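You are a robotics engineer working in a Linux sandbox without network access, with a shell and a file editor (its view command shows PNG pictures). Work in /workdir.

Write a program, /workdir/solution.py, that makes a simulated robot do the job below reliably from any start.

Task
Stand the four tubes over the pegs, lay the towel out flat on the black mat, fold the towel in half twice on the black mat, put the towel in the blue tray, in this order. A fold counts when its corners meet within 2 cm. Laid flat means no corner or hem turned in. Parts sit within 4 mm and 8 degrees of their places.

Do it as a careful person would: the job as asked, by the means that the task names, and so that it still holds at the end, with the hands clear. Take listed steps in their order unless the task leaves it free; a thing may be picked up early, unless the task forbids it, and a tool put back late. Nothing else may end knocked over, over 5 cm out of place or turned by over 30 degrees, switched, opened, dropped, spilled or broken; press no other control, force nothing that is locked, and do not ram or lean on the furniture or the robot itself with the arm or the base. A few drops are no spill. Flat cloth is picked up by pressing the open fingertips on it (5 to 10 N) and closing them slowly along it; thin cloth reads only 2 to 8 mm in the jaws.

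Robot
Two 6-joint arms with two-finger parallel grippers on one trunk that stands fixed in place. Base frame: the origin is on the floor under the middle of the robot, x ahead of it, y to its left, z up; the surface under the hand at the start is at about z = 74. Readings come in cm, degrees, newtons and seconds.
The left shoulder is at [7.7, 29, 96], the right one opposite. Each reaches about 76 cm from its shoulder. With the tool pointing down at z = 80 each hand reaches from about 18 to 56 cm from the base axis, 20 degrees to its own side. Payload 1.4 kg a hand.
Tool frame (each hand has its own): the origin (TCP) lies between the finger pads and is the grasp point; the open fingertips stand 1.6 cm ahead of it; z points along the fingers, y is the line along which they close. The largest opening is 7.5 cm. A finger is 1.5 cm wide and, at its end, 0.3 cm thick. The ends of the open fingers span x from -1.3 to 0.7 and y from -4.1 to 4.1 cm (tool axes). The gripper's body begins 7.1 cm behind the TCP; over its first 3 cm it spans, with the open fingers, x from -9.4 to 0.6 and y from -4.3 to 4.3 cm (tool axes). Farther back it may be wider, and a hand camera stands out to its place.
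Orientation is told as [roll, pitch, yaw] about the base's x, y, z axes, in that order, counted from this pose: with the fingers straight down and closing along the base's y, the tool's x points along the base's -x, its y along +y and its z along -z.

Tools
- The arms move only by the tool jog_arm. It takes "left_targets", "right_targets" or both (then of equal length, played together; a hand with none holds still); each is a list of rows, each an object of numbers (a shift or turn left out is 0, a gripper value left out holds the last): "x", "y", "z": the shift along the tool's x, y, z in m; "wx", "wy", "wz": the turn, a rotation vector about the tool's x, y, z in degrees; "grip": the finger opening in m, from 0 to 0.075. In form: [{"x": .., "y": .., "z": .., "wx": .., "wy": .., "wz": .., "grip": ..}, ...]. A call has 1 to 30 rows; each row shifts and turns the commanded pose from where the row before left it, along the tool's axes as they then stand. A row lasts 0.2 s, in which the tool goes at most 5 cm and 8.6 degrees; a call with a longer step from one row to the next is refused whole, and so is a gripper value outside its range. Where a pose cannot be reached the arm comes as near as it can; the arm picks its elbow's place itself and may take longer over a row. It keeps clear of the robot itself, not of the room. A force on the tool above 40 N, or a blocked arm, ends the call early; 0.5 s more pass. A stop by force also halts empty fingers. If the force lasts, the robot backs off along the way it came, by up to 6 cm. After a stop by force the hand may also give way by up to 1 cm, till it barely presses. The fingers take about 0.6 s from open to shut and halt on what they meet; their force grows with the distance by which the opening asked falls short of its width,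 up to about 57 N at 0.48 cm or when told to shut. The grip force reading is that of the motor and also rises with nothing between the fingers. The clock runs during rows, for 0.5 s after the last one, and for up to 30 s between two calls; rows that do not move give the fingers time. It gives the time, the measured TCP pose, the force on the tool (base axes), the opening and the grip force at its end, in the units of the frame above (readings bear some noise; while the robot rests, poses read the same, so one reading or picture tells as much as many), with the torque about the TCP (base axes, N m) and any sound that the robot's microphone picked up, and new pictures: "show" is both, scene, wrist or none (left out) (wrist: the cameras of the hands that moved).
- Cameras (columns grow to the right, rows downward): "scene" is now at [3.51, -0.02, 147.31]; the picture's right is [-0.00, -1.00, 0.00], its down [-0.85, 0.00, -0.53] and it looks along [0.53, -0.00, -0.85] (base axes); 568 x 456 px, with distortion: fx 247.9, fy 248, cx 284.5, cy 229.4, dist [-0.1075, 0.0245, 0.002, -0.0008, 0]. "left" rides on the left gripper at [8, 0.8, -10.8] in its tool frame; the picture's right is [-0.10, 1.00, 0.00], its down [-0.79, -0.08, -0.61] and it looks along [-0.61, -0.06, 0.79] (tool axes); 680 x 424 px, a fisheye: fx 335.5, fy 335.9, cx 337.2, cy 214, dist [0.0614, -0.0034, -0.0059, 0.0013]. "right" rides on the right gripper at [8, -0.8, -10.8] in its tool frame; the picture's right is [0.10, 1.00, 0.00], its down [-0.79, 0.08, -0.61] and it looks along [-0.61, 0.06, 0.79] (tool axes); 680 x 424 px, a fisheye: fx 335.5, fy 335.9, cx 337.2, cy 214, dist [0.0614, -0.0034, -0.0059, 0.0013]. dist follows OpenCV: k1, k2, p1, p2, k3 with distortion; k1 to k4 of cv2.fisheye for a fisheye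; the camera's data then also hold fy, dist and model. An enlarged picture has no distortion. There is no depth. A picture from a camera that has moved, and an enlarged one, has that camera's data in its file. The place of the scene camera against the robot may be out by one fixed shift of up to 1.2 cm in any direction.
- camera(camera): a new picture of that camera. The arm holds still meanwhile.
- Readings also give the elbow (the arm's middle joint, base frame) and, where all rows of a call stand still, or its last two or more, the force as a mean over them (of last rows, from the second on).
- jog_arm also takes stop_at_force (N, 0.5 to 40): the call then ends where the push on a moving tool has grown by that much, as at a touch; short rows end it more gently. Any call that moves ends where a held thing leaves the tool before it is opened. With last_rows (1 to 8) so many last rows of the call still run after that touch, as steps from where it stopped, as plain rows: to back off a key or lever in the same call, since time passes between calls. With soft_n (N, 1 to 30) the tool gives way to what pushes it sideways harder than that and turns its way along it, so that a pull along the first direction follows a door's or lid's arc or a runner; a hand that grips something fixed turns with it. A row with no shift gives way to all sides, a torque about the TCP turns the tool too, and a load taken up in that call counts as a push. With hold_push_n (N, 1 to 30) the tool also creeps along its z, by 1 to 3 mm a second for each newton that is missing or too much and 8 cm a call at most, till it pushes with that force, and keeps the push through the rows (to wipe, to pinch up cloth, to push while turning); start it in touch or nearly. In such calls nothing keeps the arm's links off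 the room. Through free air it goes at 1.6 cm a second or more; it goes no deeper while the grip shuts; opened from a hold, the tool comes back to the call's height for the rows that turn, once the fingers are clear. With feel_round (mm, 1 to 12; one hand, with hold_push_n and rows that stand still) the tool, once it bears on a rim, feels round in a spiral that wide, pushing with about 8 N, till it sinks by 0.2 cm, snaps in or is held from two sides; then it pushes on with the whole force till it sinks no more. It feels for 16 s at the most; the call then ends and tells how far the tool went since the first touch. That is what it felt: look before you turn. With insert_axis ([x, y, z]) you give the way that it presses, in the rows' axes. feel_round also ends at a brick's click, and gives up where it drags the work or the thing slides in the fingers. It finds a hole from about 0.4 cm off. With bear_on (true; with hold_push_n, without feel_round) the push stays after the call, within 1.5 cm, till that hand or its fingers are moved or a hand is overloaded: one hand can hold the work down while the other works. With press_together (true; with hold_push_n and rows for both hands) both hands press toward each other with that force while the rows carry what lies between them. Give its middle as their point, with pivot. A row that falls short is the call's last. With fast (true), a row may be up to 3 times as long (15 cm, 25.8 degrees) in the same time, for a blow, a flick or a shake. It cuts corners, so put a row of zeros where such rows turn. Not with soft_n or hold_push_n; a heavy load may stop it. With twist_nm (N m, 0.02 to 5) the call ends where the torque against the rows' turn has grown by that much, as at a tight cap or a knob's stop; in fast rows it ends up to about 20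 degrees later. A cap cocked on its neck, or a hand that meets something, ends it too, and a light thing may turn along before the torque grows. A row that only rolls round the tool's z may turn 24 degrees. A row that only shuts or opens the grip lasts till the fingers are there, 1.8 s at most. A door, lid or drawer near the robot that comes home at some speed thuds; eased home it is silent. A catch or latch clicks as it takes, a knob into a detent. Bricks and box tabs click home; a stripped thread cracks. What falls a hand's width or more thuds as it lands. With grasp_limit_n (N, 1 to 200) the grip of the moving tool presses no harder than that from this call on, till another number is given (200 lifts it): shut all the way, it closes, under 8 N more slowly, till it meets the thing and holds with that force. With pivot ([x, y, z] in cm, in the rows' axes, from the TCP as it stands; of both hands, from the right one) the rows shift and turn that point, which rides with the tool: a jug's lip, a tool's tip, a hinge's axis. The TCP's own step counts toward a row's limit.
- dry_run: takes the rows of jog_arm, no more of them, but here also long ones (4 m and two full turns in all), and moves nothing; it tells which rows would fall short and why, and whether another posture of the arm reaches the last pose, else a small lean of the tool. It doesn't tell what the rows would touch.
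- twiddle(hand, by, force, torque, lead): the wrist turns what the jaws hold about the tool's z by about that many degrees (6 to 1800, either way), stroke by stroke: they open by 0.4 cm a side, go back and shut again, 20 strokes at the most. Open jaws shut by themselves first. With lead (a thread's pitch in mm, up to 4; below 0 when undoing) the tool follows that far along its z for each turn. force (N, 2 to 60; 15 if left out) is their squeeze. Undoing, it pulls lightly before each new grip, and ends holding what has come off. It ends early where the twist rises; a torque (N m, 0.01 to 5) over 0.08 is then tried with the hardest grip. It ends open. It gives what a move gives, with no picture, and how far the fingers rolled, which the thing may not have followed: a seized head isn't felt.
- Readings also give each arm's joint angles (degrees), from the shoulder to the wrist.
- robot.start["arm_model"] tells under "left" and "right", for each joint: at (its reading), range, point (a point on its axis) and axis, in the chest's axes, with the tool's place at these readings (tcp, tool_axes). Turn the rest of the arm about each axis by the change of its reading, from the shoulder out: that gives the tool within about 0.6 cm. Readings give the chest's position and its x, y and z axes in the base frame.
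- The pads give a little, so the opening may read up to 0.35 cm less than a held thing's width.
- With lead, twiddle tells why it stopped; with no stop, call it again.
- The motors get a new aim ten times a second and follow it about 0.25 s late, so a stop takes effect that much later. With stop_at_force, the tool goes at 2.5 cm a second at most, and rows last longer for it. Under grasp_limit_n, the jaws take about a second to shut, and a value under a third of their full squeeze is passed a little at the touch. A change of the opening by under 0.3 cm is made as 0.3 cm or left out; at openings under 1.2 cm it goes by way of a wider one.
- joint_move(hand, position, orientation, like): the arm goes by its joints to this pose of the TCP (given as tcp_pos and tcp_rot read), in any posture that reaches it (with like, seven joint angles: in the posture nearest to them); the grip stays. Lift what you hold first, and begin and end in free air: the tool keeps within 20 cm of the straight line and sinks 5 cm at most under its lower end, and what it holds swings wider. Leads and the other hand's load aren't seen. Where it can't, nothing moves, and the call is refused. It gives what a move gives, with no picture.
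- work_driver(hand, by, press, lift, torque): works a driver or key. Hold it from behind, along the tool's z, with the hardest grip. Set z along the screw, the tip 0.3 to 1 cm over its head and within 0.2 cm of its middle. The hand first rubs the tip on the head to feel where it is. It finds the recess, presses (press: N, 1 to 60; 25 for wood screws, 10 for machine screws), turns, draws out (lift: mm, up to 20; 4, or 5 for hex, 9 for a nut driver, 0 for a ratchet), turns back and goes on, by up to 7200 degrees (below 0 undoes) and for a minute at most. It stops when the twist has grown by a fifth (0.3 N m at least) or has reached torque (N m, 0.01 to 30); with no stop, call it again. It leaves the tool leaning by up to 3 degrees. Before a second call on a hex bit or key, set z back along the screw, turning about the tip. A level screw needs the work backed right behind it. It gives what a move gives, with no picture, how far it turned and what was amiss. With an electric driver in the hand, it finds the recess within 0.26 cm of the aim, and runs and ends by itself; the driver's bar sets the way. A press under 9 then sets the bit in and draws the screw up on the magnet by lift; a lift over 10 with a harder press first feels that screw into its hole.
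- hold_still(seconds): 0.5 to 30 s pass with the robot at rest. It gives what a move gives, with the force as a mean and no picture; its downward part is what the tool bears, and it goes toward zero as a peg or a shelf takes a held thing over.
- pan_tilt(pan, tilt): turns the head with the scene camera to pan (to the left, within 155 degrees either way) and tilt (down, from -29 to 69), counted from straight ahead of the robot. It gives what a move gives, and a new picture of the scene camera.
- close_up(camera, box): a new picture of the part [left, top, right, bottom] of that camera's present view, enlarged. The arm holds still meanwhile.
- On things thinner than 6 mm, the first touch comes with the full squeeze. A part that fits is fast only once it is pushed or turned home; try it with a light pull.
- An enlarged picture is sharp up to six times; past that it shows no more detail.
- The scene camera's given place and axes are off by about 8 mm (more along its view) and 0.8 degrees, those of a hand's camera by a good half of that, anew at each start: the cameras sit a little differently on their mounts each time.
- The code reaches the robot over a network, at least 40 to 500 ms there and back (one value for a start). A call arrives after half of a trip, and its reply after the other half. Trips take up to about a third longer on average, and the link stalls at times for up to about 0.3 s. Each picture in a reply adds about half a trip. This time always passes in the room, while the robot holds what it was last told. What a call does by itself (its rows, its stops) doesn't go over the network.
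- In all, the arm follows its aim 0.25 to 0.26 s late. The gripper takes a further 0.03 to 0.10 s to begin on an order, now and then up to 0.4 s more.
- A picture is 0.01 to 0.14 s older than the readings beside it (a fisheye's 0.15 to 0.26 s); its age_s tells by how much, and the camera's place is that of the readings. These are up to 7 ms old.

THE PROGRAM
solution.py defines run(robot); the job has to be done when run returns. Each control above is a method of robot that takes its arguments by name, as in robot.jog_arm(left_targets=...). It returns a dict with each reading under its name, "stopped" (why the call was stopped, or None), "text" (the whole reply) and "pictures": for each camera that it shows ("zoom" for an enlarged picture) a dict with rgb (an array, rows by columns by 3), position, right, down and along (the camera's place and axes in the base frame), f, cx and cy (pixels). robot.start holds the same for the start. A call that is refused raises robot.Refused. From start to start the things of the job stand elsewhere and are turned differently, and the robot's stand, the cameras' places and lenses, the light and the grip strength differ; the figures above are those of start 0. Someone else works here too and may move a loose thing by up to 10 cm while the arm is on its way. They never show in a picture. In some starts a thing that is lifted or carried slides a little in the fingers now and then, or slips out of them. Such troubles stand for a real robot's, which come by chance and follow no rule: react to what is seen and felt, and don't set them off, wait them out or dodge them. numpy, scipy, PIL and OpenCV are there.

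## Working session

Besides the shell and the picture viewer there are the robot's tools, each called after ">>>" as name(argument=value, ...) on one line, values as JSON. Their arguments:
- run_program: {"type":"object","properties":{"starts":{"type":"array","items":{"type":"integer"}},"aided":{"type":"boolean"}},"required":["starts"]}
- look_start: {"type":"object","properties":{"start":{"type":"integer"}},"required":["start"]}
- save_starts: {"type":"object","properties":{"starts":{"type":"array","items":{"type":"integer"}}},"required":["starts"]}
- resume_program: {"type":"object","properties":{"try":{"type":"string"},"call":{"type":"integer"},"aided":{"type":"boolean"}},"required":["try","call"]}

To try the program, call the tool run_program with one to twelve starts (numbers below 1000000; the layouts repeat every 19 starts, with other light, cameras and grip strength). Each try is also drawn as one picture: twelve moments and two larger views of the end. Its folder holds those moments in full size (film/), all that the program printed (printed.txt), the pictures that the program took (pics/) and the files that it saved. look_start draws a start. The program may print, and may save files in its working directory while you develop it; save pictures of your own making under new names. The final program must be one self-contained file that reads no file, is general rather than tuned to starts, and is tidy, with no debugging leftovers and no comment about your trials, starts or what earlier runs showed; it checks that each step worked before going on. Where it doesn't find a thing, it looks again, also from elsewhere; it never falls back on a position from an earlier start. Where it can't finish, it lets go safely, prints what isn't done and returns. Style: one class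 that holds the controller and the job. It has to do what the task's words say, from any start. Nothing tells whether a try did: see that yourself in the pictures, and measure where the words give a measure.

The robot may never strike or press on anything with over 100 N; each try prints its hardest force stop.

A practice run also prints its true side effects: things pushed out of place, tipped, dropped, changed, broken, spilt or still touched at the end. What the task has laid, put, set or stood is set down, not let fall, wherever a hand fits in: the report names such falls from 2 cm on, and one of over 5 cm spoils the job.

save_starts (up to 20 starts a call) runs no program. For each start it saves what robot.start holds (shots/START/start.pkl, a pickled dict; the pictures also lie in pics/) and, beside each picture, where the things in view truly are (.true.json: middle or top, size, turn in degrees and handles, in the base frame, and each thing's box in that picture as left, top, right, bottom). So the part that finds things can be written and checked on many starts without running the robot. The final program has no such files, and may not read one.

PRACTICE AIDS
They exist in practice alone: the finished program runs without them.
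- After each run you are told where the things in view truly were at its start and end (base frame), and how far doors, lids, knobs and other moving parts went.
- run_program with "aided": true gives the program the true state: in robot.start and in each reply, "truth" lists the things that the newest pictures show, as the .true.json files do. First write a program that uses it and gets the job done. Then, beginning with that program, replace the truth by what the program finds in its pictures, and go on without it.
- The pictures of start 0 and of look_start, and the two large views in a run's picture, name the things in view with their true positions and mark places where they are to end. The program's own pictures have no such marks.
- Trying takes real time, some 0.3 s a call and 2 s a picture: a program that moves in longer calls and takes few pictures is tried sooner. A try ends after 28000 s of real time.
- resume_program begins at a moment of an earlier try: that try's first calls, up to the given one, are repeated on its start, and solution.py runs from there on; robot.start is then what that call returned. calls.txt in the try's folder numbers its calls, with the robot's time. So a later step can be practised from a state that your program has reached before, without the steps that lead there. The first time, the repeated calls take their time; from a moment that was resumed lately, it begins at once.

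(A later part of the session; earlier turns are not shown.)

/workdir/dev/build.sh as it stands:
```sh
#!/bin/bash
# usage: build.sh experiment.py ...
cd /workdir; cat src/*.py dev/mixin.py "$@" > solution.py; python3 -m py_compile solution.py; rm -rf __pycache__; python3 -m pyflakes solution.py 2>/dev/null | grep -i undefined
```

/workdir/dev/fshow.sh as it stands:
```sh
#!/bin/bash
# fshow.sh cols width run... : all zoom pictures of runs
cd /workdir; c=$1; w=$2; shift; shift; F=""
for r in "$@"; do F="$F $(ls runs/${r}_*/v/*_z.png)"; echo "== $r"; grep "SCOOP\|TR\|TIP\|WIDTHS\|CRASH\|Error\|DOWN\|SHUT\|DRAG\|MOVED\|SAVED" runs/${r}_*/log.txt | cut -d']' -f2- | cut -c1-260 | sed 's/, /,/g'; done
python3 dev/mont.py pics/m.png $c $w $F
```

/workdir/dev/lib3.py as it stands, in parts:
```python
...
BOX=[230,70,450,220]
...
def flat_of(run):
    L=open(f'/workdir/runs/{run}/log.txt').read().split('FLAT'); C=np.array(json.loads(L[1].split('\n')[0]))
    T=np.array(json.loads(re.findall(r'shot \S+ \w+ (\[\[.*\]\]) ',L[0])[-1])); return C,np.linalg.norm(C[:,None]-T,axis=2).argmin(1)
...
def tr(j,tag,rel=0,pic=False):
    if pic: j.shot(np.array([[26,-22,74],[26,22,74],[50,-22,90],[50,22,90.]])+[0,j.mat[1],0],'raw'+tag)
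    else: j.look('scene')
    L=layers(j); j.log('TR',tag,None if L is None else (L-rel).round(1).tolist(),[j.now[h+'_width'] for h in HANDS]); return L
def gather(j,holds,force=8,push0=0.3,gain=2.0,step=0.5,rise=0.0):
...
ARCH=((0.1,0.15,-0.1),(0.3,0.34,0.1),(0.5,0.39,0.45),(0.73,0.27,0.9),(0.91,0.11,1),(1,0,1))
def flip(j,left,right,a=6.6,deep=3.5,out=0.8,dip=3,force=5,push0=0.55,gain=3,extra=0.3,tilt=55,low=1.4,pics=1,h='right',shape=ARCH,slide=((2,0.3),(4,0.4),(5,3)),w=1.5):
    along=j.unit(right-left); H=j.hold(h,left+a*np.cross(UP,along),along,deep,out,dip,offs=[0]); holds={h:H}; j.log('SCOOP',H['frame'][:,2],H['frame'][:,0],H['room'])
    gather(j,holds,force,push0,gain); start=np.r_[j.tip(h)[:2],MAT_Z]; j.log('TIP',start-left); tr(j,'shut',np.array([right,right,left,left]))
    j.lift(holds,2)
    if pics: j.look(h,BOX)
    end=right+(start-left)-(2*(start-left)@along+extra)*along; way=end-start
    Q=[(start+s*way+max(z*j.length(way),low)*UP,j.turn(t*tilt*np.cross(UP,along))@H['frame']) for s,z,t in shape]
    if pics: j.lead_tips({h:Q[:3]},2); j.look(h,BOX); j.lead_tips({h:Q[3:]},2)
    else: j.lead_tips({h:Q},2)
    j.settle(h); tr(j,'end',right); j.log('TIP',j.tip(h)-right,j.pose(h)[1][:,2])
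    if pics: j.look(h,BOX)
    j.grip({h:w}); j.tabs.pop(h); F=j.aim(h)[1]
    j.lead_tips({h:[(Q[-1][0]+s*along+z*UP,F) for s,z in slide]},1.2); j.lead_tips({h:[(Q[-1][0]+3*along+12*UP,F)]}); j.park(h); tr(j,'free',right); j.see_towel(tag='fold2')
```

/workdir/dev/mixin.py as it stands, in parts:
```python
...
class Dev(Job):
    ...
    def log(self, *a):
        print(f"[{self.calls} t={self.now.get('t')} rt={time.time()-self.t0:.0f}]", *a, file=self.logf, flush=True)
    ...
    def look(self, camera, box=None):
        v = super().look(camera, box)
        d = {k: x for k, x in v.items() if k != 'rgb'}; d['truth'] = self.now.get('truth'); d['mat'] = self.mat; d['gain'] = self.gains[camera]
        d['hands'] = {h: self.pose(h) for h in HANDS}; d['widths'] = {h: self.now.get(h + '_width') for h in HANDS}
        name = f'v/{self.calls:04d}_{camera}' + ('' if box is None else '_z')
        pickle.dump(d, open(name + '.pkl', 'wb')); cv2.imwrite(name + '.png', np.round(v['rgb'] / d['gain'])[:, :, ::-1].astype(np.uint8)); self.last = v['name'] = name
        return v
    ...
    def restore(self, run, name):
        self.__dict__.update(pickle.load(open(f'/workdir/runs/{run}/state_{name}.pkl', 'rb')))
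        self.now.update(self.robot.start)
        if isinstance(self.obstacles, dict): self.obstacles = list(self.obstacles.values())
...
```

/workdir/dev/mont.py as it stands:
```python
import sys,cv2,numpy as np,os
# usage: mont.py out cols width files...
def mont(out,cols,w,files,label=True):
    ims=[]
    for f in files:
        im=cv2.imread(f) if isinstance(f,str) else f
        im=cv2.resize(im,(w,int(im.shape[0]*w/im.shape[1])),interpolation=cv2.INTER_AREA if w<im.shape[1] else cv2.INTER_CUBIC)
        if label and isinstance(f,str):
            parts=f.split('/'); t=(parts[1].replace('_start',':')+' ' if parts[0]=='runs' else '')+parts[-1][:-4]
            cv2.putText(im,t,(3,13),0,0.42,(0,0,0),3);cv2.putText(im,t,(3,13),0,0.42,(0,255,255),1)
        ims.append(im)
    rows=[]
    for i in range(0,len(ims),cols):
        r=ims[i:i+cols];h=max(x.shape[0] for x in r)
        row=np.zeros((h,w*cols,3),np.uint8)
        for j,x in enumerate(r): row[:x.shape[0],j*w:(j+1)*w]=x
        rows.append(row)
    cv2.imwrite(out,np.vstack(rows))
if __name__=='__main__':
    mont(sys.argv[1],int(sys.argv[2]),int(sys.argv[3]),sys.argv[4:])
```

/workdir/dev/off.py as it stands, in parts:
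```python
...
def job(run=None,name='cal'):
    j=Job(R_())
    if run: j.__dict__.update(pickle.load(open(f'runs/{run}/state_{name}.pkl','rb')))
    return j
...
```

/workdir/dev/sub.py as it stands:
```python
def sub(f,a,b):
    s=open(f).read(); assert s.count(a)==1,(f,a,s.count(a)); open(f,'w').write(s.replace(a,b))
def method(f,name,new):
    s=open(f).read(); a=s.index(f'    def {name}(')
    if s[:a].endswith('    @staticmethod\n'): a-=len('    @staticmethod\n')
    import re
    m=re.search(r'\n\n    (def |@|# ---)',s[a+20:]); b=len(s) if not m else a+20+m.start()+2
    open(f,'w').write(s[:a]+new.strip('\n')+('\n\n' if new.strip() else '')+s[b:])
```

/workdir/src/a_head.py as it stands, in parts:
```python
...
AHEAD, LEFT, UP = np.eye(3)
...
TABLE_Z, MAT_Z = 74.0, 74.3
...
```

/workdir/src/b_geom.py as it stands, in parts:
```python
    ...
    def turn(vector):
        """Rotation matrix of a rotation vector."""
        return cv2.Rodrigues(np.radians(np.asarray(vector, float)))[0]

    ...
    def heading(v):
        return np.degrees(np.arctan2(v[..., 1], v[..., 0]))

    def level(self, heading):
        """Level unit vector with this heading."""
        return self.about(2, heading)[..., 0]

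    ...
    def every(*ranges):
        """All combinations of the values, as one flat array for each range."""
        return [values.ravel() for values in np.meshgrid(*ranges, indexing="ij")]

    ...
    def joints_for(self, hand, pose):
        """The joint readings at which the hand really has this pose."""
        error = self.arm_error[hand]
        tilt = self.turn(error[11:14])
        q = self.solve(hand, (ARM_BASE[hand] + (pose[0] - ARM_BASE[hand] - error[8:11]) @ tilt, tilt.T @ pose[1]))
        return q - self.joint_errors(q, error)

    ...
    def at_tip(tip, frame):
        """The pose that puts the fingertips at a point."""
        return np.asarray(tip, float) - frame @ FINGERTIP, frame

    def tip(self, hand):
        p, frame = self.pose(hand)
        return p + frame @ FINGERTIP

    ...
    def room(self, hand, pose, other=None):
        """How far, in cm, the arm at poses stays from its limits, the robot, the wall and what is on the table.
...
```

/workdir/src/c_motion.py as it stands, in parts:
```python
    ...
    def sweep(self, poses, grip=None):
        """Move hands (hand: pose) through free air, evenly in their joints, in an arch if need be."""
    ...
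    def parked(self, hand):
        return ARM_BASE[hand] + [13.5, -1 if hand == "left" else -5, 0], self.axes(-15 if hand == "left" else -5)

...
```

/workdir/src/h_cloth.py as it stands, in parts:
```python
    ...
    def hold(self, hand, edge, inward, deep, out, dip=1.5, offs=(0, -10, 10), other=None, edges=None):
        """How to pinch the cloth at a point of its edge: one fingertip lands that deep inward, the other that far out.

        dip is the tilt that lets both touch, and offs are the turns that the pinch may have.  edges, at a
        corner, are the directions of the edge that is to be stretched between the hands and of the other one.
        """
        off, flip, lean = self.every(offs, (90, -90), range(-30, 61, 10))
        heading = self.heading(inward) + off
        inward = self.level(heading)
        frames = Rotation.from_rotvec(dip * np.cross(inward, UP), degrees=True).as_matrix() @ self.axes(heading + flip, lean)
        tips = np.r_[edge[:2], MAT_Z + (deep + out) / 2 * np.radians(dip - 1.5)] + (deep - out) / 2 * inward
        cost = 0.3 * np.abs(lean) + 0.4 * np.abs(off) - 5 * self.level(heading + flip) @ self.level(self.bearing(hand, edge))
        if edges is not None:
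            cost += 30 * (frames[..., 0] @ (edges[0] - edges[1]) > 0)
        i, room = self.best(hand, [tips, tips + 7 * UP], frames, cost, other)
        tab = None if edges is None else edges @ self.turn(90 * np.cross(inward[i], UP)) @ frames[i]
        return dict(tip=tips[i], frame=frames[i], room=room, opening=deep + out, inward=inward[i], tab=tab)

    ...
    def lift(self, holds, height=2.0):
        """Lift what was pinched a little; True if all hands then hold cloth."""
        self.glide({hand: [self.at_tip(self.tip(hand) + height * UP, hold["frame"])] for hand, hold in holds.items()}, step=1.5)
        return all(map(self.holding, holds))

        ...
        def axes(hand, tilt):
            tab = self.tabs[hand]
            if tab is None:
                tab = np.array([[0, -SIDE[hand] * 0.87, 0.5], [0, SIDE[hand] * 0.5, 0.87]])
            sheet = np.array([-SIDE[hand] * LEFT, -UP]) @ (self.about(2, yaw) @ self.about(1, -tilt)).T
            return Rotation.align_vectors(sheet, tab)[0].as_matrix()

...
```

View /workdir/pics/m.png

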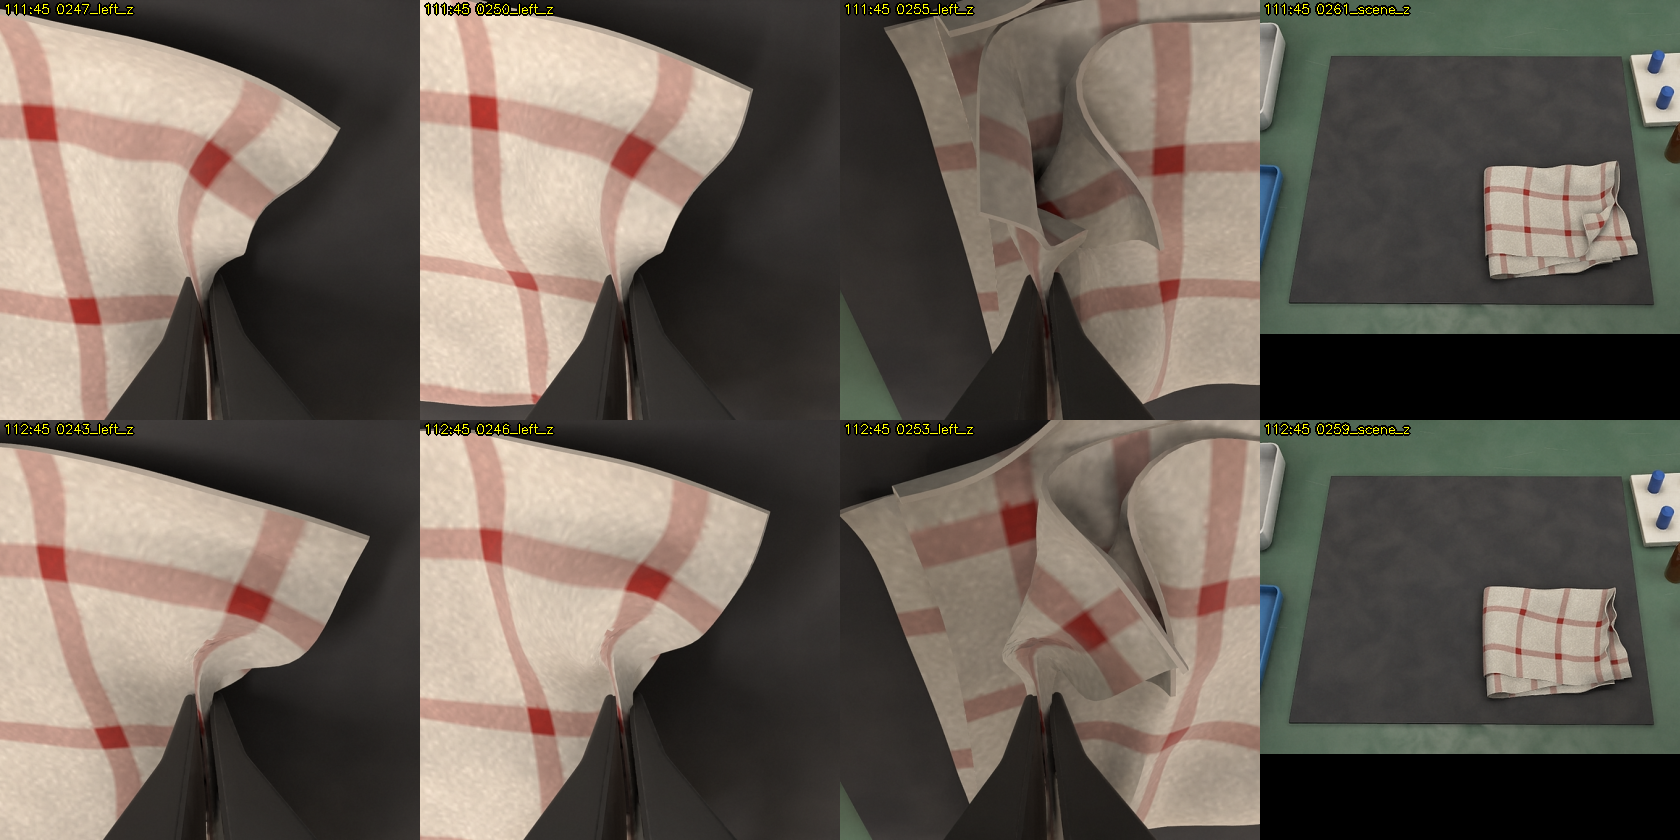

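```bash
cd /workdir; cat runs/113_start45/calls.txt | tail -4 | cut -c1-700; head -c 1500 runs/113_start45/log.txt; cat > dev/t43.py <<'E'
exec(open('/workdir/dev/off.py').read())
j=job('065_start45','fold1')
flip,lean=j.every((90,-90),range(-30,61,10)); F=j.axes(-90+flip,lean)
for p in ([35,17,74.3],[35,17,81.3],[38,17,74.3],[38,15,74.3]):
    P=j.at_tip(p,F); print(p,*[f'{a}/{b}:{r:.1f},{s:.1f}' for a,b,r,s in zip(flip,lean,j.room('right',P),j.room('right',P,j.parked('left')))])
print(j.joints_for('right',j.at_tip([35,17,74.3],F)).round())
E
python3 dev/t43.py
```

```text
226 398.8 s jog_arm
227 398.9 s close_up
228 399.3 s camera
229 404.9 s jog_arm
[228 t=398.9 rt=1] TR start [[29.4, -15.1, 74.9], [28.8, -13.9, 76.1], [28.2, 19.0, 75.9], [28.5, 18.6, 74.9]] [1.5, 1.52]
[228 t=398.9 rt=1] SCOOP [ 0.34 -0.04 -0.94] [0.94 0.04 0.34] 1.3673565474575138
[229 t=404.9 rt=4] ODD jog_arm {'right hand out of reach, approached as far as the arm can': 'row 24 (row 24: the arm would meet the other arm; short by 1.7 cm and 3.0 degrees)'}
[229 t=404.9 rt=4] CRASH Traceback (most recent call last):
  File "solution.py", line 1511, in run
    try: main(j)
         ~~~~^^^
  File "solution.py", line 1569, in main
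    flip(j,B[3],B[0],**[dict(),dict(deep=2.8,a=5,tilt=50)][j.run_no-113])
    ~~~~^^^^^^^^^^^^^^^^^^^^^^^^^^^^^^^^^^^^^^^^^^^^^^^^^^^^^^^^^^^^^^^^^
  File "solution.py", line 1556, in flip
    gather(j,holds,force,push0,gain); start=np.r_[j.tip(h)[:2],MAT_Z]; j.log('TIP',start-left); tr(j,'shut',np.array([right,right,left,left]))
    ~~~~~~^^^^^^^^^^^^^^^^^^^^^^^^^^
  File "solution.py", line 1529, in gather
    j.sweep(above(7),grip=w0); j.glide({h:[p] for h,p in above(1.4).items()},step=2.5); j.settle(*holds,within=0.25,tries=3)
    ~~~~~~~^^^^^^^^^^^^^^^^^^
  File "solution.py", line 378, in sweep
    self.follow(paths, None if grip is None else dict.fromkeys(paths, grip))
    ~~~~~~~~~~~^^^^^^^^^^^^^^^^^^^^^^^^^^^^^^^^^^^^^^^^^^^^^^^^^^^^^^^^^^^^^
  File "solution.py", line 343, in follow
    self.send(aims, grips, fast)
    ~~~~~~~~~^^^^^^^^^^^^^^^^^^^
  File "solution.py", line 321, in send
    raise Blocked(reply["stopped[35, 17, 74.3] 90/-30:-14.3,-14.3 90/-20:-11.1,-11.1 90/-10:-8.0,-8.0 90/0:-5.1,-5.1 90/10:-2.5,-2.5 90/20:-0.1,-0.1 90/30:0.6,0.2 90/40:0.1,0.1 90/50:-0.5,-0.5 90/60:-3.1,-3.1 -90/-30:-0.0,-0.0 -90/-20:1.6,-0.0 -90/-10:1.1,-0.9 -90/0:-0.3,-0.7 -90/10:-2.6,-2.6 -90/20:-5.3,-5.3 -90/30:-8.4,-8.4 -90/40:-11.7,-11.7 -90/50:-15.3,-15.3 -90/60:-18.9,-18.9
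[35, 17, 81.3] 90/-30:-14.8,-14.8 90/-20:-11.8,-11.8 90/-10:-9.0,-9.0 90/0:-6.2,-6.2 90/10:-3.7,-3.7 90/20:-1.3,-1.3 90/30:3.0,-1.8 90/40:0.8,-2.1 90/50:-0.8,-1.3 90/60:-1.2,-1.2 -90/-30:2.1,-1.1 -90/-20:1.8,-2.0 -90/-10:1.1,-2.1 -90/0:-1.4,-1.4 -90/10:-3.8,-3.8 -90/20:-6.5,-6.5 -90/30:-9.4,-9.4 -90/40:-12.5,-12.5 -90/50:-15.7,-15.7 -90/60:-18.9,-18.9
[38, 17, 74.3] 90/-30:-17.1,-17.1 90/-20:-13.6,-13.6 90/-10:-10.3,-10.3 90/0:-7.1,-7.1 90/10:-4.2,-4.2 90/20:-1.6,-1.6 90/30:3.0,1.4 90/40:2.0,1.3 90/50:-0.5,-0.5 90/60:-3.1,-3.1 -90/-30:1.1,1.1 -90/-20:0.8,0.2 -90/-10:0.1,-0.0 -90/0:-1.8,-1.8 -90/10:-4.4,-4.4 -90/20:-7.3,-7.3 -90/30:-10.6,-10.6 -90/40:-14.2,-14.2 -90/50:-18.0,-18.0 -90/60:-21.8,-21.8
[38, 15, 74.3] 90/-30:-15.2,-15.2 90/-20:-11.8,-11.8 90/-10:-8.5,-8.5 90/0:-5.3,-5.3 90/10:-2.4,-2.4 90/20:0.7,0.7 90/30:3.6,3.1 90/40:2.0,2.0 90/50:-0.5,-0.5 90/60:-3.1,-3.1 -90/-30:0.8,0.8 -90/-20:0.4,0.4 -90/-10:-0.2,-0.2 -90/0:-1.1,-1.1 -90/10:-2.6,-2.6 -90/20:-5.5,-5.5 -90/30:-8.8,-8.8 -90/40:-12.4,-12.4 -90/50:-16.1,-16.1 -90/60:-19.9,-19.9
[[  49.   83.  -14.   85.   23.   44.]
 [  51.   81.   -4.   79.   16.   48.]
 [  53.   79.    5.   74.    9.   52.]
 [  55.   78.   14.   70.    1.   55.]
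 [  58.   77.   22.   65.   -8.   57.]
 [  61.   77.   29.   60.  -17.   59.]
 [  64.   68.   49.   46.  -26.   60.]
 [  67.   64.   60.   34.  -36.   61.]
 [  70.   62.   69.   24.  -45.   60.]
 [  73.   62.   75.   12.  -55.   58.]
 [  72.   65.   64.   37.  -28. -111.]
 [  69.   66.   57.   45.  -18. -113.]
 [  66.   70.   46.   56.   -9. -115.]
 [  63.   77.   28.   70.    1. -117.]
 [  60.   77.   21.   75.    9. -121.]
 [  57.   77.   13.   81.   17. -125.]
 [  55.   78.    4.   87.   25. -130.]
 [  52.   80.   -6.   94.   31. -136.]
 [  50.   82.  -17.  102.   37. -143.]
 [  49.   85.  -28.  111.   41. -151.]]
```

```bash
cd /workdir; python3 - <<'E'
import sys; sys.path.insert(0,'dev')
from sub import sub
sub('dev/lib3.py',"""    gather(j,holds,force,push0,gain); start=np.r_[j.tip(h)[:2],MAT_Z]; j.log('TIP',start-left); tr(j,'shut',np.array([right,right,left,left]))
    j.lift(holds,2)
""","""    j.sweep({'left':(np.array([18,j.wall-11,99]),j.axes(20))})
    gather(j,holds,force,push0,gain); start=np.r_[j.tip(h)[:2],MAT_Z]; j.log('TIP',start-left); tr(j,'shut',np.array([right,right,left,left]))
    j.lift(holds,2)
""")
E
cat >> dev/t43.py <<'E'
S=(np.array([18,j.wall-11,99]),j.axes(20)); print(j.room('left',S),j.joints_for('left',S))
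for p in ([35,17,74.3],[35,17,81.3]):
    P=j.at_tip(p,F); print(p,*[f'{a}/{b}:{r:.1f},{s:.1f}' for a,b,r,s in zip(flip,lean,j.room('right',P),j.room('right',P,S)) if r>-1])
E
python3 dev/t43.py | tail -3
cat > dev/e46.py <<'E'
def main(j):
    run='065_start45'; j.restore(run,'fold1'); C,j.order=flat_of(run); A=tr(j,'start'); B=A.copy(); B[:,2]=MAT_Z
    flip(j,B[3],B[0],**[dict(),dict(deep=2.8,a=6,tilt=45)][j.run_no-115])
E
bash dev/build.sh dev/lib3.py dev/e46.py
```

```text
1.0685314102106203 [ 39.   -14.42 114.29  78.6    0.55  18.76]
[35, 17, 74.3] 90/20:-0.1,-0.1 90/30:0.6,0.6 90/40:0.1,0.1 90/50:-0.5,-0.5 -90/-30:-0.0,-0.0 -90/-20:1.6,1.6 -90/-10:1.1,1.1 -90/0:-0.3,-0.3
[35, 17, 81.3] 90/30:3.0,3.0 90/40:0.8,0.8 90/50:-0.8,-0.8 -90/-30:2.1,2.1 -90/-20:1.8,1.8 -90/-10:1.1,1.1
```

>>> resume_program(try="065_start45", call=227, aided=true)

```text
start 45: the program ran to its end; ended at 450 s after 33 calls; force stops 0; side effects: none; picture: runs/115_start45/film.png
truly, at the start (base frame, cm): peg drainer middle [55.0, -24.6, 76.5], turned -86.0 degrees; rinsed tube middle [61.5, -34.4, 77.3], turned -159.0 degrees; rinsed tube middle [44.9, -22.8, 77.3], turned 165.0 degrees; rinsed tube middle [37.8, -25.8, 77.3], turned -52.0 degrees; rinsed tube middle [35.7, -33.3, 77.3], turned -124.0 degrees; towel middle [55.4, 40.7, 75.9], its own corners [[50.9, 46.1, 77.2], [50.3, 31.8, 74.5], [63.6, 32.1, 74.5], [62.6, 49.1, 74.8]], 30% lying open; black mat top [43.0, 3.5, 74.3], turned -90.0 degrees; tray top [33.5, 39.2, 74.4], turned -93.0 degrees; blue tray middle [33.5, 39.2, 75.1], turned -93.0 degrees; low tub middle [55.8, 40.6, 76.0], turned -88.0 degrees
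truly, at the end (base frame, cm): peg drainer middle [55.0, -24.6, 76.5], turned -86.0 degrees; rinsed tube middle [61.5, -34.4, 77.3], turned -159.0 degrees; rinsed tube middle [44.9, -22.8, 77.3], turned 165.0 degrees; rinsed tube middle [37.8, -25.8, 77.3], turned -52.0 degrees; rinsed tube middle [35.7, -33.3, 77.3], turned -124.0 degrees; towel middle [35.5, -6.1, 75.0], its own corners [[30.2, -14.4, 74.9], [33.9, -7.5, 78.0], [30.3, -13.8, 77.5], [29.1, -13.0, 75.6]], 26% lying open; black mat top [43.0, 3.5, 74.3], turned -90.0 degrees; tray top [33.5, 39.2, 74.4], turned -93.0 degrees; blue tray middle [33.5, 39.2, 75.1], turned -93.0 degrees; low tub middle [55.8, 40.6, 76.0], turned -88.0 degrees
```

```bash
cd /workdir; bash dev/fshow.sh 4 420 115
```

```text
== 115
 TR start [[29.4,-15.1,74.9],[28.8,-13.9,76.1],[28.2,19.0,75.9],[28.5,18.6,74.9]] [1.5,1.52]
 SCOOP [ 0.34 -0.04 -0.94] [0.94 0.04 0.34] 1.3673565474575138
 DOWN [array([-0.01,-0.01,-0.22])]
 SHUT [(3.8,2.8,-0.0,-0.05),(3.1,2.7,-0.2,-0.06),(2.8,2.1,-0.28,-0.05),(2.1,1.3,-0.15,-0.11),(1.6,0.8,-0.04,-0.02),(1.3,0.7,0.1,0.01),(0.5,1.0,0.17,-0.03)] [6.9]
 TIP [ 6.55 -2.65  0.  ]
 TR shut [[0.0,0.0,0.7],[-0.8,1.6,1.6],[1.8,-0.5,1.5],[1.3,-0.4,1.3]] [1.5,0.28]
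 TR end [[-0.1,0.1,0.6],[-0.8,1.6,1.6],[0.5,6.6,2.3],[4.3,8.1,1.9]] [1.5,0.26]
 TIP [6.34 3.39 1.36] [ 0.44  0.37 -0.82]
 TR free [[0.0,0.1,0.6],[-1.1,1.5,1.3],[0.1,0.7,3.2],[3.7,7.0,3.7]] [1.5,1.46]
```

View /workdir/pics/m.png

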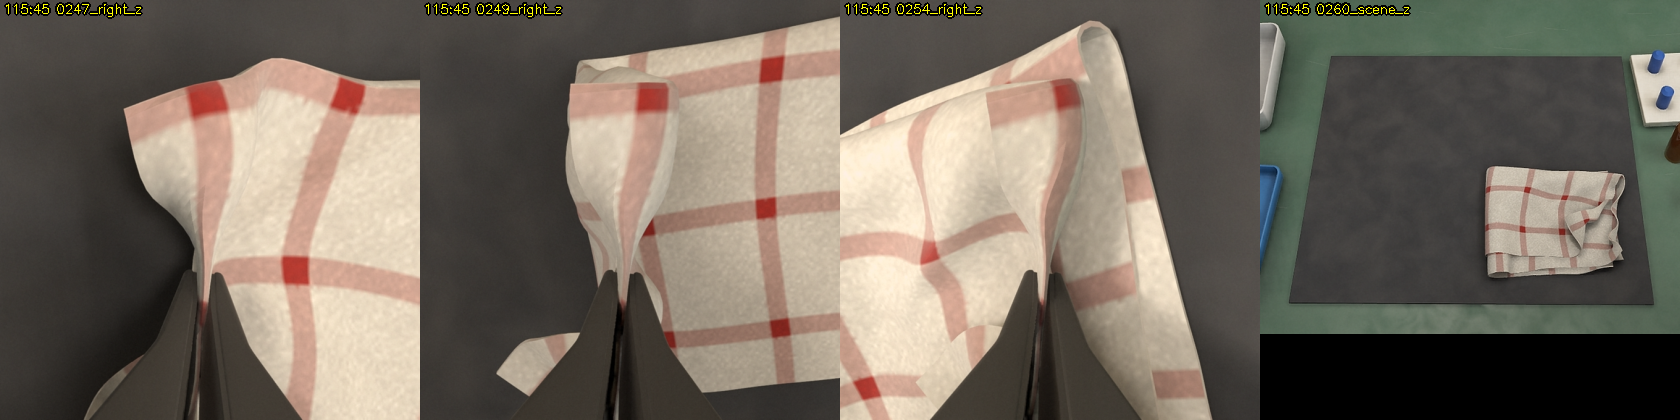

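```bash
cd /workdir; python3 - <<'E'
import sys; sys.path.insert(0,'dev')
from sub import sub
sub('src/h_cloth.py',"- 5 * self.level(heading + flip)","- 12 * self.level(heading + flip)")
sub('dev/lib3.py',"j.lift(holds,2)\n    if pics: j.look(h,BOX)\n    end=right+(start-left)-(2*(start-left)@along+extra)*along; way=end-start","j.lift(holds,0.8)\n    if pics: j.look(h,BOX)\n    end=right+(start-left)-(2*(start-left)@along+extra)*along; way=end-start")
E
cat > dev/e46.py <<'E'
PEEL=((0.07,0.08,0.25),(0.17,0.12,0.6),(0.33,0.14,1),(0.8,0.13,1),(0.95,0.07,1),(1,0,1))
def main(j):
    run='065_start45'; j.restore(run,'fold1'); C,j.order=flat_of(run); A=tr(j,'start'); B=A.copy(); B[:,2]=MAT_Z; j.obstacles=[]
    hold=j.hold
    def h2(h,e,inw,deep,out,dip,offs):
        H=hold(h,e,inw,deep,out,dip,offs); H['frame']=j.turn(dip*np.cross(inw,UP))@j.axes(j.heading(inw)+90,27); return H
    j.hold=h2
    flip(j,B[3],B[0],**[dict(deep=2.5,dip=5,tilt=45,shape=PEEL),dict(deep=2.5,dip=5,a=4.5,tilt=45,shape=PEEL)][j.run_no-116])
E
bash dev/build.sh dev/lib3.py dev/e46.py
```

```text
(no output)
```

>>> resume_program(try="065_start45", call=227, aided=true)

```text
start 45: the program ran to its end; ended at 440 s after 30 calls; force stops 0; side effects: none; picture: runs/116_start45/film.png
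truly, at the start (base frame, cm): peg drainer middle [55.0, -24.6, 76.5], turned -86.0 degrees; rinsed tube middle [61.5, -34.4, 77.3], turned -159.0 degrees; rinsed tube middle [44.9, -22.8, 77.3], turned 165.0 degrees; rinsed tube middle [37.8, -25.8, 77.3], turned -52.0 degrees; rinsed tube middle [35.7, -33.3, 77.3], turned -124.0 degrees; towel middle [55.4, 40.7, 75.9], its own corners [[50.9, 46.1, 77.2], [50.3, 31.8, 74.5], [63.6, 32.1, 74.5], [62.6, 49.1, 74.8]], 30% lying open; black mat top [43.0, 3.5, 74.3], turned -90.0 degrees; tray top [33.5, 39.2, 74.4], turned -93.0 degrees; blue tray middle [33.5, 39.2, 75.1], turned -93.0 degrees; low tub middle [55.8, 40.6, 76.0], turned -88.0 degrees
truly, at the end (base frame, cm): peg drainer middle [55.0, -24.6, 76.5], turned -86.0 degrees; rinsed tube middle [61.5, -34.4, 77.3], turned -159.0 degrees; rinsed tube middle [44.9, -22.8, 77.3], turned 165.0 degrees; rinsed tube middle [37.8, -25.8, 77.3], turned -52.0 degrees; rinsed tube middle [35.7, -33.3, 77.3], turned -124.0 degrees; towel middle [35.2, 2.8, 74.6], its own corners [[30.2, -14.5, 74.9], [29.3, 19.2, 75.1], [29.5, 19.6, 75.2], [29.6, -13.3, 76.1]], 53% lying open; black mat top [43.0, 3.5, 74.3], turned -90.0 degrees; tray top [33.5, 39.2, 74.4], turned -93.0 degrees; blue tray middle [33.5, 39.2, 75.1], turned -93.0 degrees; low tub middle [55.8, 40.6, 76.0], turned -88.0 degrees
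```

```bash
cd /workdir; bash dev/fshow.sh 4 420 116
```

```text
== 116
 TR start [[29.4,-15.1,74.9],[28.8,-13.9,76.1],[28.2,19.0,75.9],[28.5,18.6,74.9]] [1.5,1.52]
 SCOOP [ 0.46 -0.07 -0.89] [-0.89 -0.06 -0.45] 0.21301288651822503
 DOWN [array([-0.62,-0.95, 0.07])]
 SHUT [(2.6,2.8,0.18,0.12),(2.2,3.3,0.44,0.12),(1.7,4.6,-1.04,0.18),(1.2,1.5,-1.24,0.15),(0.1,-2.2,-0.27,0.15)] [0.0]
 TIP [ 5.9  -3.52  0.  ]
 TR shut [[0.0,0.0,0.6],[-0.6,1.2,1.8],[2.4,-0.2,2.9],[0.4,-0.0,1.1]] [1.5,0.12]
 TR end [[0.0,0.0,0.6],[-0.6,1.2,1.8],[-0.5,34.1,0.9],[-0.7,33.7,0.8]] [1.5,0.0]
 TIP [5.85 4.14 1.48] [ 0.24  0.46 -0.85]
 TR free [[0.0,0.0,0.6],[-0.6,1.2,1.8],[-0.5,34.1,0.9],[-0.7,33.7,0.8]] [1.5,1.5]
```

View /workdir/pics/m.png

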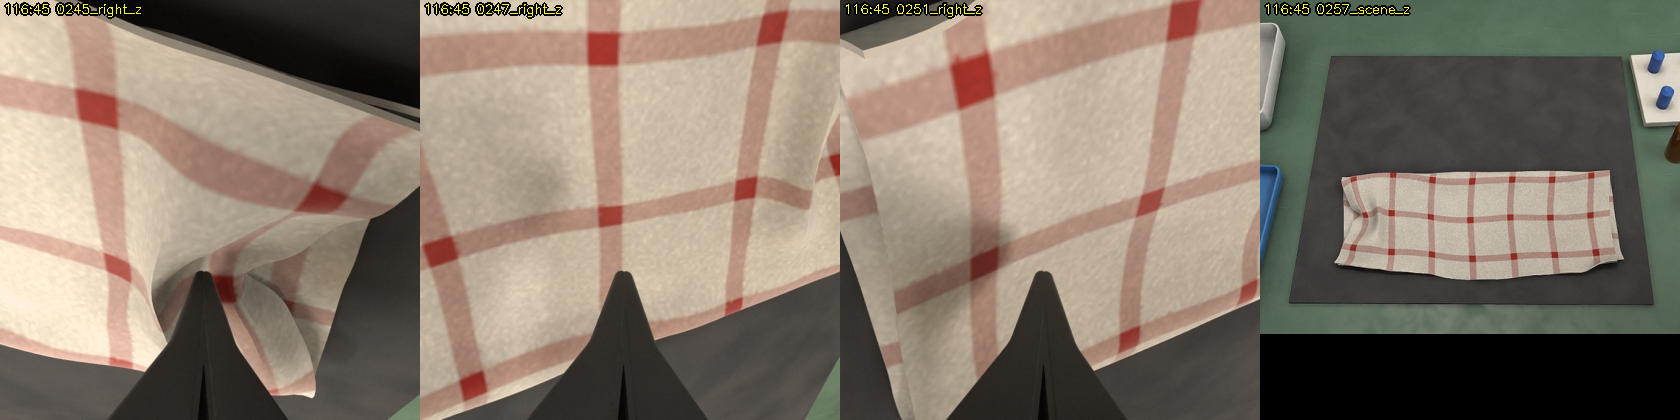

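```bash
cd /workdir; python3 - <<'E'
import sys; sys.path.insert(0,'dev')
from sub import sub
sub('dev/lib3.py',"    j.sweep({'left':(np.array([18,j.wall-11,99]),j.axes(20))})","    if h=='right': j.sweep({'left':(np.array([18,j.wall-11,99]),j.axes(20))})")
sub('dev/lib3.py',"slide=((2,0.3),(4,0.4),(5,3))","slide=((0.4,0.5),(1.5,0.3),(2.5,0),(3.7,-0.3),(4,2))")
E
cat > dev/e46.py <<'E'
PEEL=((0.07,0.08,0.5),(0.17,0.12,1),(0.33,0.14,1),(0.8,0.13,1),(0.95,0.07,1),(1,0,1))
def main(j):
    run='065_start45'; j.restore(run,'fold1'); C,j.order=flat_of(run); A=tr(j,'start'); B=A.copy(); B[:,2]=MAT_Z
    flip(j,B[3],B[0],h='left',tilt=25,**[dict(deep=2.4,dip=5,shape=PEEL),dict(deep=2.4,dip=5,a=4,shape=PEEL),dict(deep=2.0,dip=5,a=5.5)][j.run_no-117])
E
bash dev/build.sh dev/lib3.py dev/e46.py
```

```text
(no output)
```

>>> resume_program(try="065_start45", call=227, aided=true)

```text
start 45: the program ran to its end; ended at 437 s after 29 calls; force stops 0; side effects: none; picture: runs/117_start45/film.png
truly, at the start (base frame, cm): peg drainer middle [55.0, -24.6, 76.5], turned -86.0 degrees; rinsed tube middle [61.5, -34.4, 77.3], turned -159.0 degrees; rinsed tube middle [44.9, -22.8, 77.3], turned 165.0 degrees; rinsed tube middle [37.8, -25.8, 77.3], turned -52.0 degrees; rinsed tube middle [35.7, -33.3, 77.3], turned -124.0 degrees; towel middle [55.4, 40.7, 75.9], its own corners [[50.9, 46.1, 77.2], [50.3, 31.8, 74.5], [63.6, 32.1, 74.5], [62.6, 49.1, 74.8]], 30% lying open; black mat top [43.0, 3.5, 74.3], turned -90.0 degrees; tray top [33.5, 39.2, 74.4], turned -93.0 degrees; blue tray middle [33.5, 39.2, 75.1], turned -93.0 degrees; low tub middle [55.8, 40.6, 76.0], turned -88.0 degrees
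truly, at the end (base frame, cm): peg drainer middle [55.0, -24.6, 76.5], turned -86.0 degrees; rinsed tube middle [61.5, -34.4, 77.3], turned -159.0 degrees; rinsed tube middle [44.9, -22.8, 77.3], turned 165.0 degrees; rinsed tube middle [37.8, -25.8, 77.3], turned -52.0 degrees; rinsed tube middle [35.7, -33.3, 77.3], turned -124.0 degrees; towel middle [35.5, -5.8, 74.9], its own corners [[30.2, -14.4, 74.9], [30.7, -12.9, 75.3], [30.8, -15.8, 75.2], [29.5, -13.0, 75.8]], 28% lying open; black mat top [43.0, 3.5, 74.3], turned -90.0 degrees; tray top [33.5, 39.2, 74.4], turned -93.0 degrees; blue tray middle [33.5, 39.2, 75.1], turned -93.0 degrees; low tub middle [55.8, 40.6, 76.0], turned -88.0 degrees
```

>>> resume_program(try="065_start45", call=227, aided=true)

```text
start 45: the program ran to its end; ended at 439 s after 27 calls; force stops 0; side effects: none; picture: runs/118_start45/film.png
truly, at the start (base frame, cm): peg drainer middle [55.0, -24.6, 76.5], turned -86.0 degrees; rinsed tube middle [61.5, -34.4, 77.3], turned -159.0 degrees; rinsed tube middle [44.9, -22.8, 77.3], turned 165.0 degrees; rinsed tube middle [37.8, -25.8, 77.3], turned -52.0 degrees; rinsed tube middle [35.7, -33.3, 77.3], turned -124.0 degrees; towel middle [55.4, 40.7, 75.9], its own corners [[50.9, 46.1, 77.2], [50.3, 31.8, 74.5], [63.6, 32.1, 74.5], [62.6, 49.1, 74.8]], 30% lying open; black mat top [43.0, 3.5, 74.3], turned -90.0 degrees; tray top [33.5, 39.2, 74.4], turned -93.0 degrees; blue tray middle [33.5, 39.2, 75.1], turned -93.0 degrees; low tub middle [55.8, 40.6, 76.0], turned -88.0 degrees
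truly, at the end (base frame, cm): peg drainer middle [55.0, -24.6, 76.5], turned -86.0 degrees; rinsed tube middle [61.5, -34.4, 77.3], turned -159.0 degrees; rinsed tube middle [44.9, -22.8, 77.3], turned 165.0 degrees; rinsed tube middle [37.8, -25.8, 77.3], turned -52.0 degrees; rinsed tube middle [35.7, -33.3, 77.3], turned -124.0 degrees; towel middle [34.4, -4.7, 75.0], its own corners [[30.2, -14.5, 74.9], [25.8, 0.6, 74.7], [30.3, -15.7, 75.3], [29.3, -13.1, 75.7]], 31% lying open; black mat top [43.0, 3.5, 74.3], turned -90.0 degrees; tray top [33.5, 39.2, 74.4], turned -93.0 degrees; blue tray middle [33.5, 39.2, 75.1], turned -93.0 degrees; low tub middle [55.8, 40.6, 76.0], turned -88.0 degrees
```

>>> resume_program(try="065_start45", call=227, aided=true)

```text
start 45: the program ran to its end; ended at 435 s after 27 calls; force stops 0; side effects: none; picture: runs/119_start45/film.png
truly, at the start (base frame, cm): peg drainer middle [55.0, -24.6, 76.5], turned -86.0 degrees; rinsed tube middle [61.5, -34.4, 77.3], turned -159.0 degrees; rinsed tube middle [44.9, -22.8, 77.3], turned 165.0 degrees; rinsed tube middle [37.8, -25.8, 77.3], turned -52.0 degrees; rinsed tube middle [35.7, -33.3, 77.3], turned -124.0 degrees; towel middle [55.4, 40.7, 75.9], its own corners [[50.9, 46.1, 77.2], [50.3, 31.8, 74.5], [63.6, 32.1, 74.5], [62.6, 49.1, 74.8]], 30% lying open; black mat top [43.0, 3.5, 74.3], turned -90.0 degrees; tray top [33.5, 39.2, 74.4], turned -93.0 degrees; blue tray middle [33.5, 39.2, 75.1], turned -93.0 degrees; low tub middle [55.8, 40.6, 76.0], turned -88.0 degrees
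truly, at the end (base frame, cm): peg drainer middle [55.0, -24.6, 76.5], turned -86.0 degrees; rinsed tube middle [61.5, -34.4, 77.3], turned -159.0 degrees; rinsed tube middle [44.9, -22.8, 77.3], turned 165.0 degrees; rinsed tube middle [37.8, -25.8, 77.3], turned -52.0 degrees; rinsed tube middle [35.7, -33.3, 77.3], turned -124.0 degrees; towel middle [34.9, -4.9, 75.0], its own corners [[30.2, -14.4, 75.0], [28.5, -2.5, 74.7], [32.8, -15.2, 74.4], [29.4, -12.5, 75.9]], 29% lying open; black mat top [43.0, 3.5, 74.3], turned -90.0 degrees; tray top [33.5, 39.2, 74.4], turned -93.0 degrees; blue tray middle [33.5, 39.2, 75.1], turned -93.0 degrees; low tub middle [55.8, 40.6, 76.0], turned -88.0 degrees
```

```bash
cd /workdir; bash dev/fshow.sh 4 380 117 118 119
```

```text
== 117
 TR start [[29.4,-15.1,74.9],[28.8,-13.9,76.1],[28.2,19.0,75.9],[28.5,18.6,74.9]] [1.5,1.52]
 SCOOP [ 0.   -0.09 -1.  ] [-1.   -0.02  0.  ] 6.875085997251615
 DOWN [array([-0.31, 0.31,-0.25])]
 SHUT [(2.7,2.8,0.28,-0.16),(2.2,3.6,0.11,-0.12),(1.5,3.9,-0.0,-0.1),(1.2,3.9,-0.02,-0.04),(0.3,3.9,0.04,0.09)] [7.3]
 TIP [ 6.79 -1.52  0.  ]
 TR shut [[0.0,0.1,0.6],[-0.7,1.6,1.6],[1.7,-0.0,4.2],[1.1,0.1,1.3]] [0.3,1.52]
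 TR end [[0.0,0.1,0.7],[-0.7,1.6,1.6],[1.1,1.1,5.2],[0.7,2.1,2.7]] [0.18,1.52]
 TIP [6.6  2.2  1.41] [ 0.05 -0.06 -1.  ]
 TR free [[0.0,0.1,0.6],[-0.7,1.5,1.5],[0.6,-1.3,0.9],[0.5,1.6,1.0]] [1.48,1.52]
== 118
 TR start [[29.4,-15.1,74.9],[28.8,-13.9,76.1],[28.2,19.0,75.9],[28.5,18.6,74.9]] [1.5,1.52]
 SCOOP [ 0.   -0.09 -1.  ] [-1.   -0.02  0.  ] 4.433886683173153
 DOWN [array([-0.23, 0.24,-0.22])]
 SHUT [(2.7,2.8,0.18,-0.13),(2.2,3.3,0.24,-0.14),(1.5,4.0,0.14,-0.08),(1.2,4.4,-0.17,-0.08),(0.8,3.9,-0.09,-0.05)] [31.0]
 TIP [ 3.85 -1.62  0.  ]
 TR shut [[0.0,0.0,0.6],[-0.8,1.3,1.6],[0.6,0.1,1.3],[0.5,-0.4,0.4]] [0.76,1.52]
 TR end [[0.0,0.0,0.7],[-1.1,1.3,1.3],[-0.0,-0.3,2.8],[-4.3,15.3,0.5]] [0.74,1.52]
 TIP [3.7  2.12 1.45] [ 0.   -0.08 -1.  ]
 TR free [[0.0,0.0,0.6],[-0.9,1.4,1.4],[0.1,-1.2,1.0],[-4.3,15.1,0.4]] [1.54,1.52]
== 119
 TR start [[29.4,-15.1,74.9],[28.8,-13.9,76.1],[28.2,19.0,75.9],[28.5,18.6,74.9]] [1.5,1.52]
 SCOOP [ 0.   -0.09 -1.  ] [-1.   -0.02  0.  ] 5.8232685735495
 DOWN [array([-0.18, 0.29,-0.23])]
 SHUT [(2.3,2.8,0.08,-0.14),(1.7,3.0,0.01,-0.09),(1.2,3.0,0.13,-0.07),(0.3,3.4,0.09,-0.05)] [6.7]
 TIP [ 5.36 -1.24  0.  ]
 TR shut [[0.0,0.1,0.7],[-0.9,2.0,1.6],[1.0,1.2,2.1],[0.2,-0.0,0.9]] [0.28,1.52]
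 TR end [[0.1,0.1,0.7],[-0.7,2.0,1.7],[2.7,-0.9,0.8],[-1.6,12.0,0.4]] [0.18,1.52]
 TIP [5.15 1.82 1.53] [ 0.21 -0.07 -0.98]
 TR free [[0.0,0.1,0.7],[-0.8,2.0,1.6],[2.6,-0.7,0.1],[-1.6,12.0,0.4]] [1.48,1.52]
```

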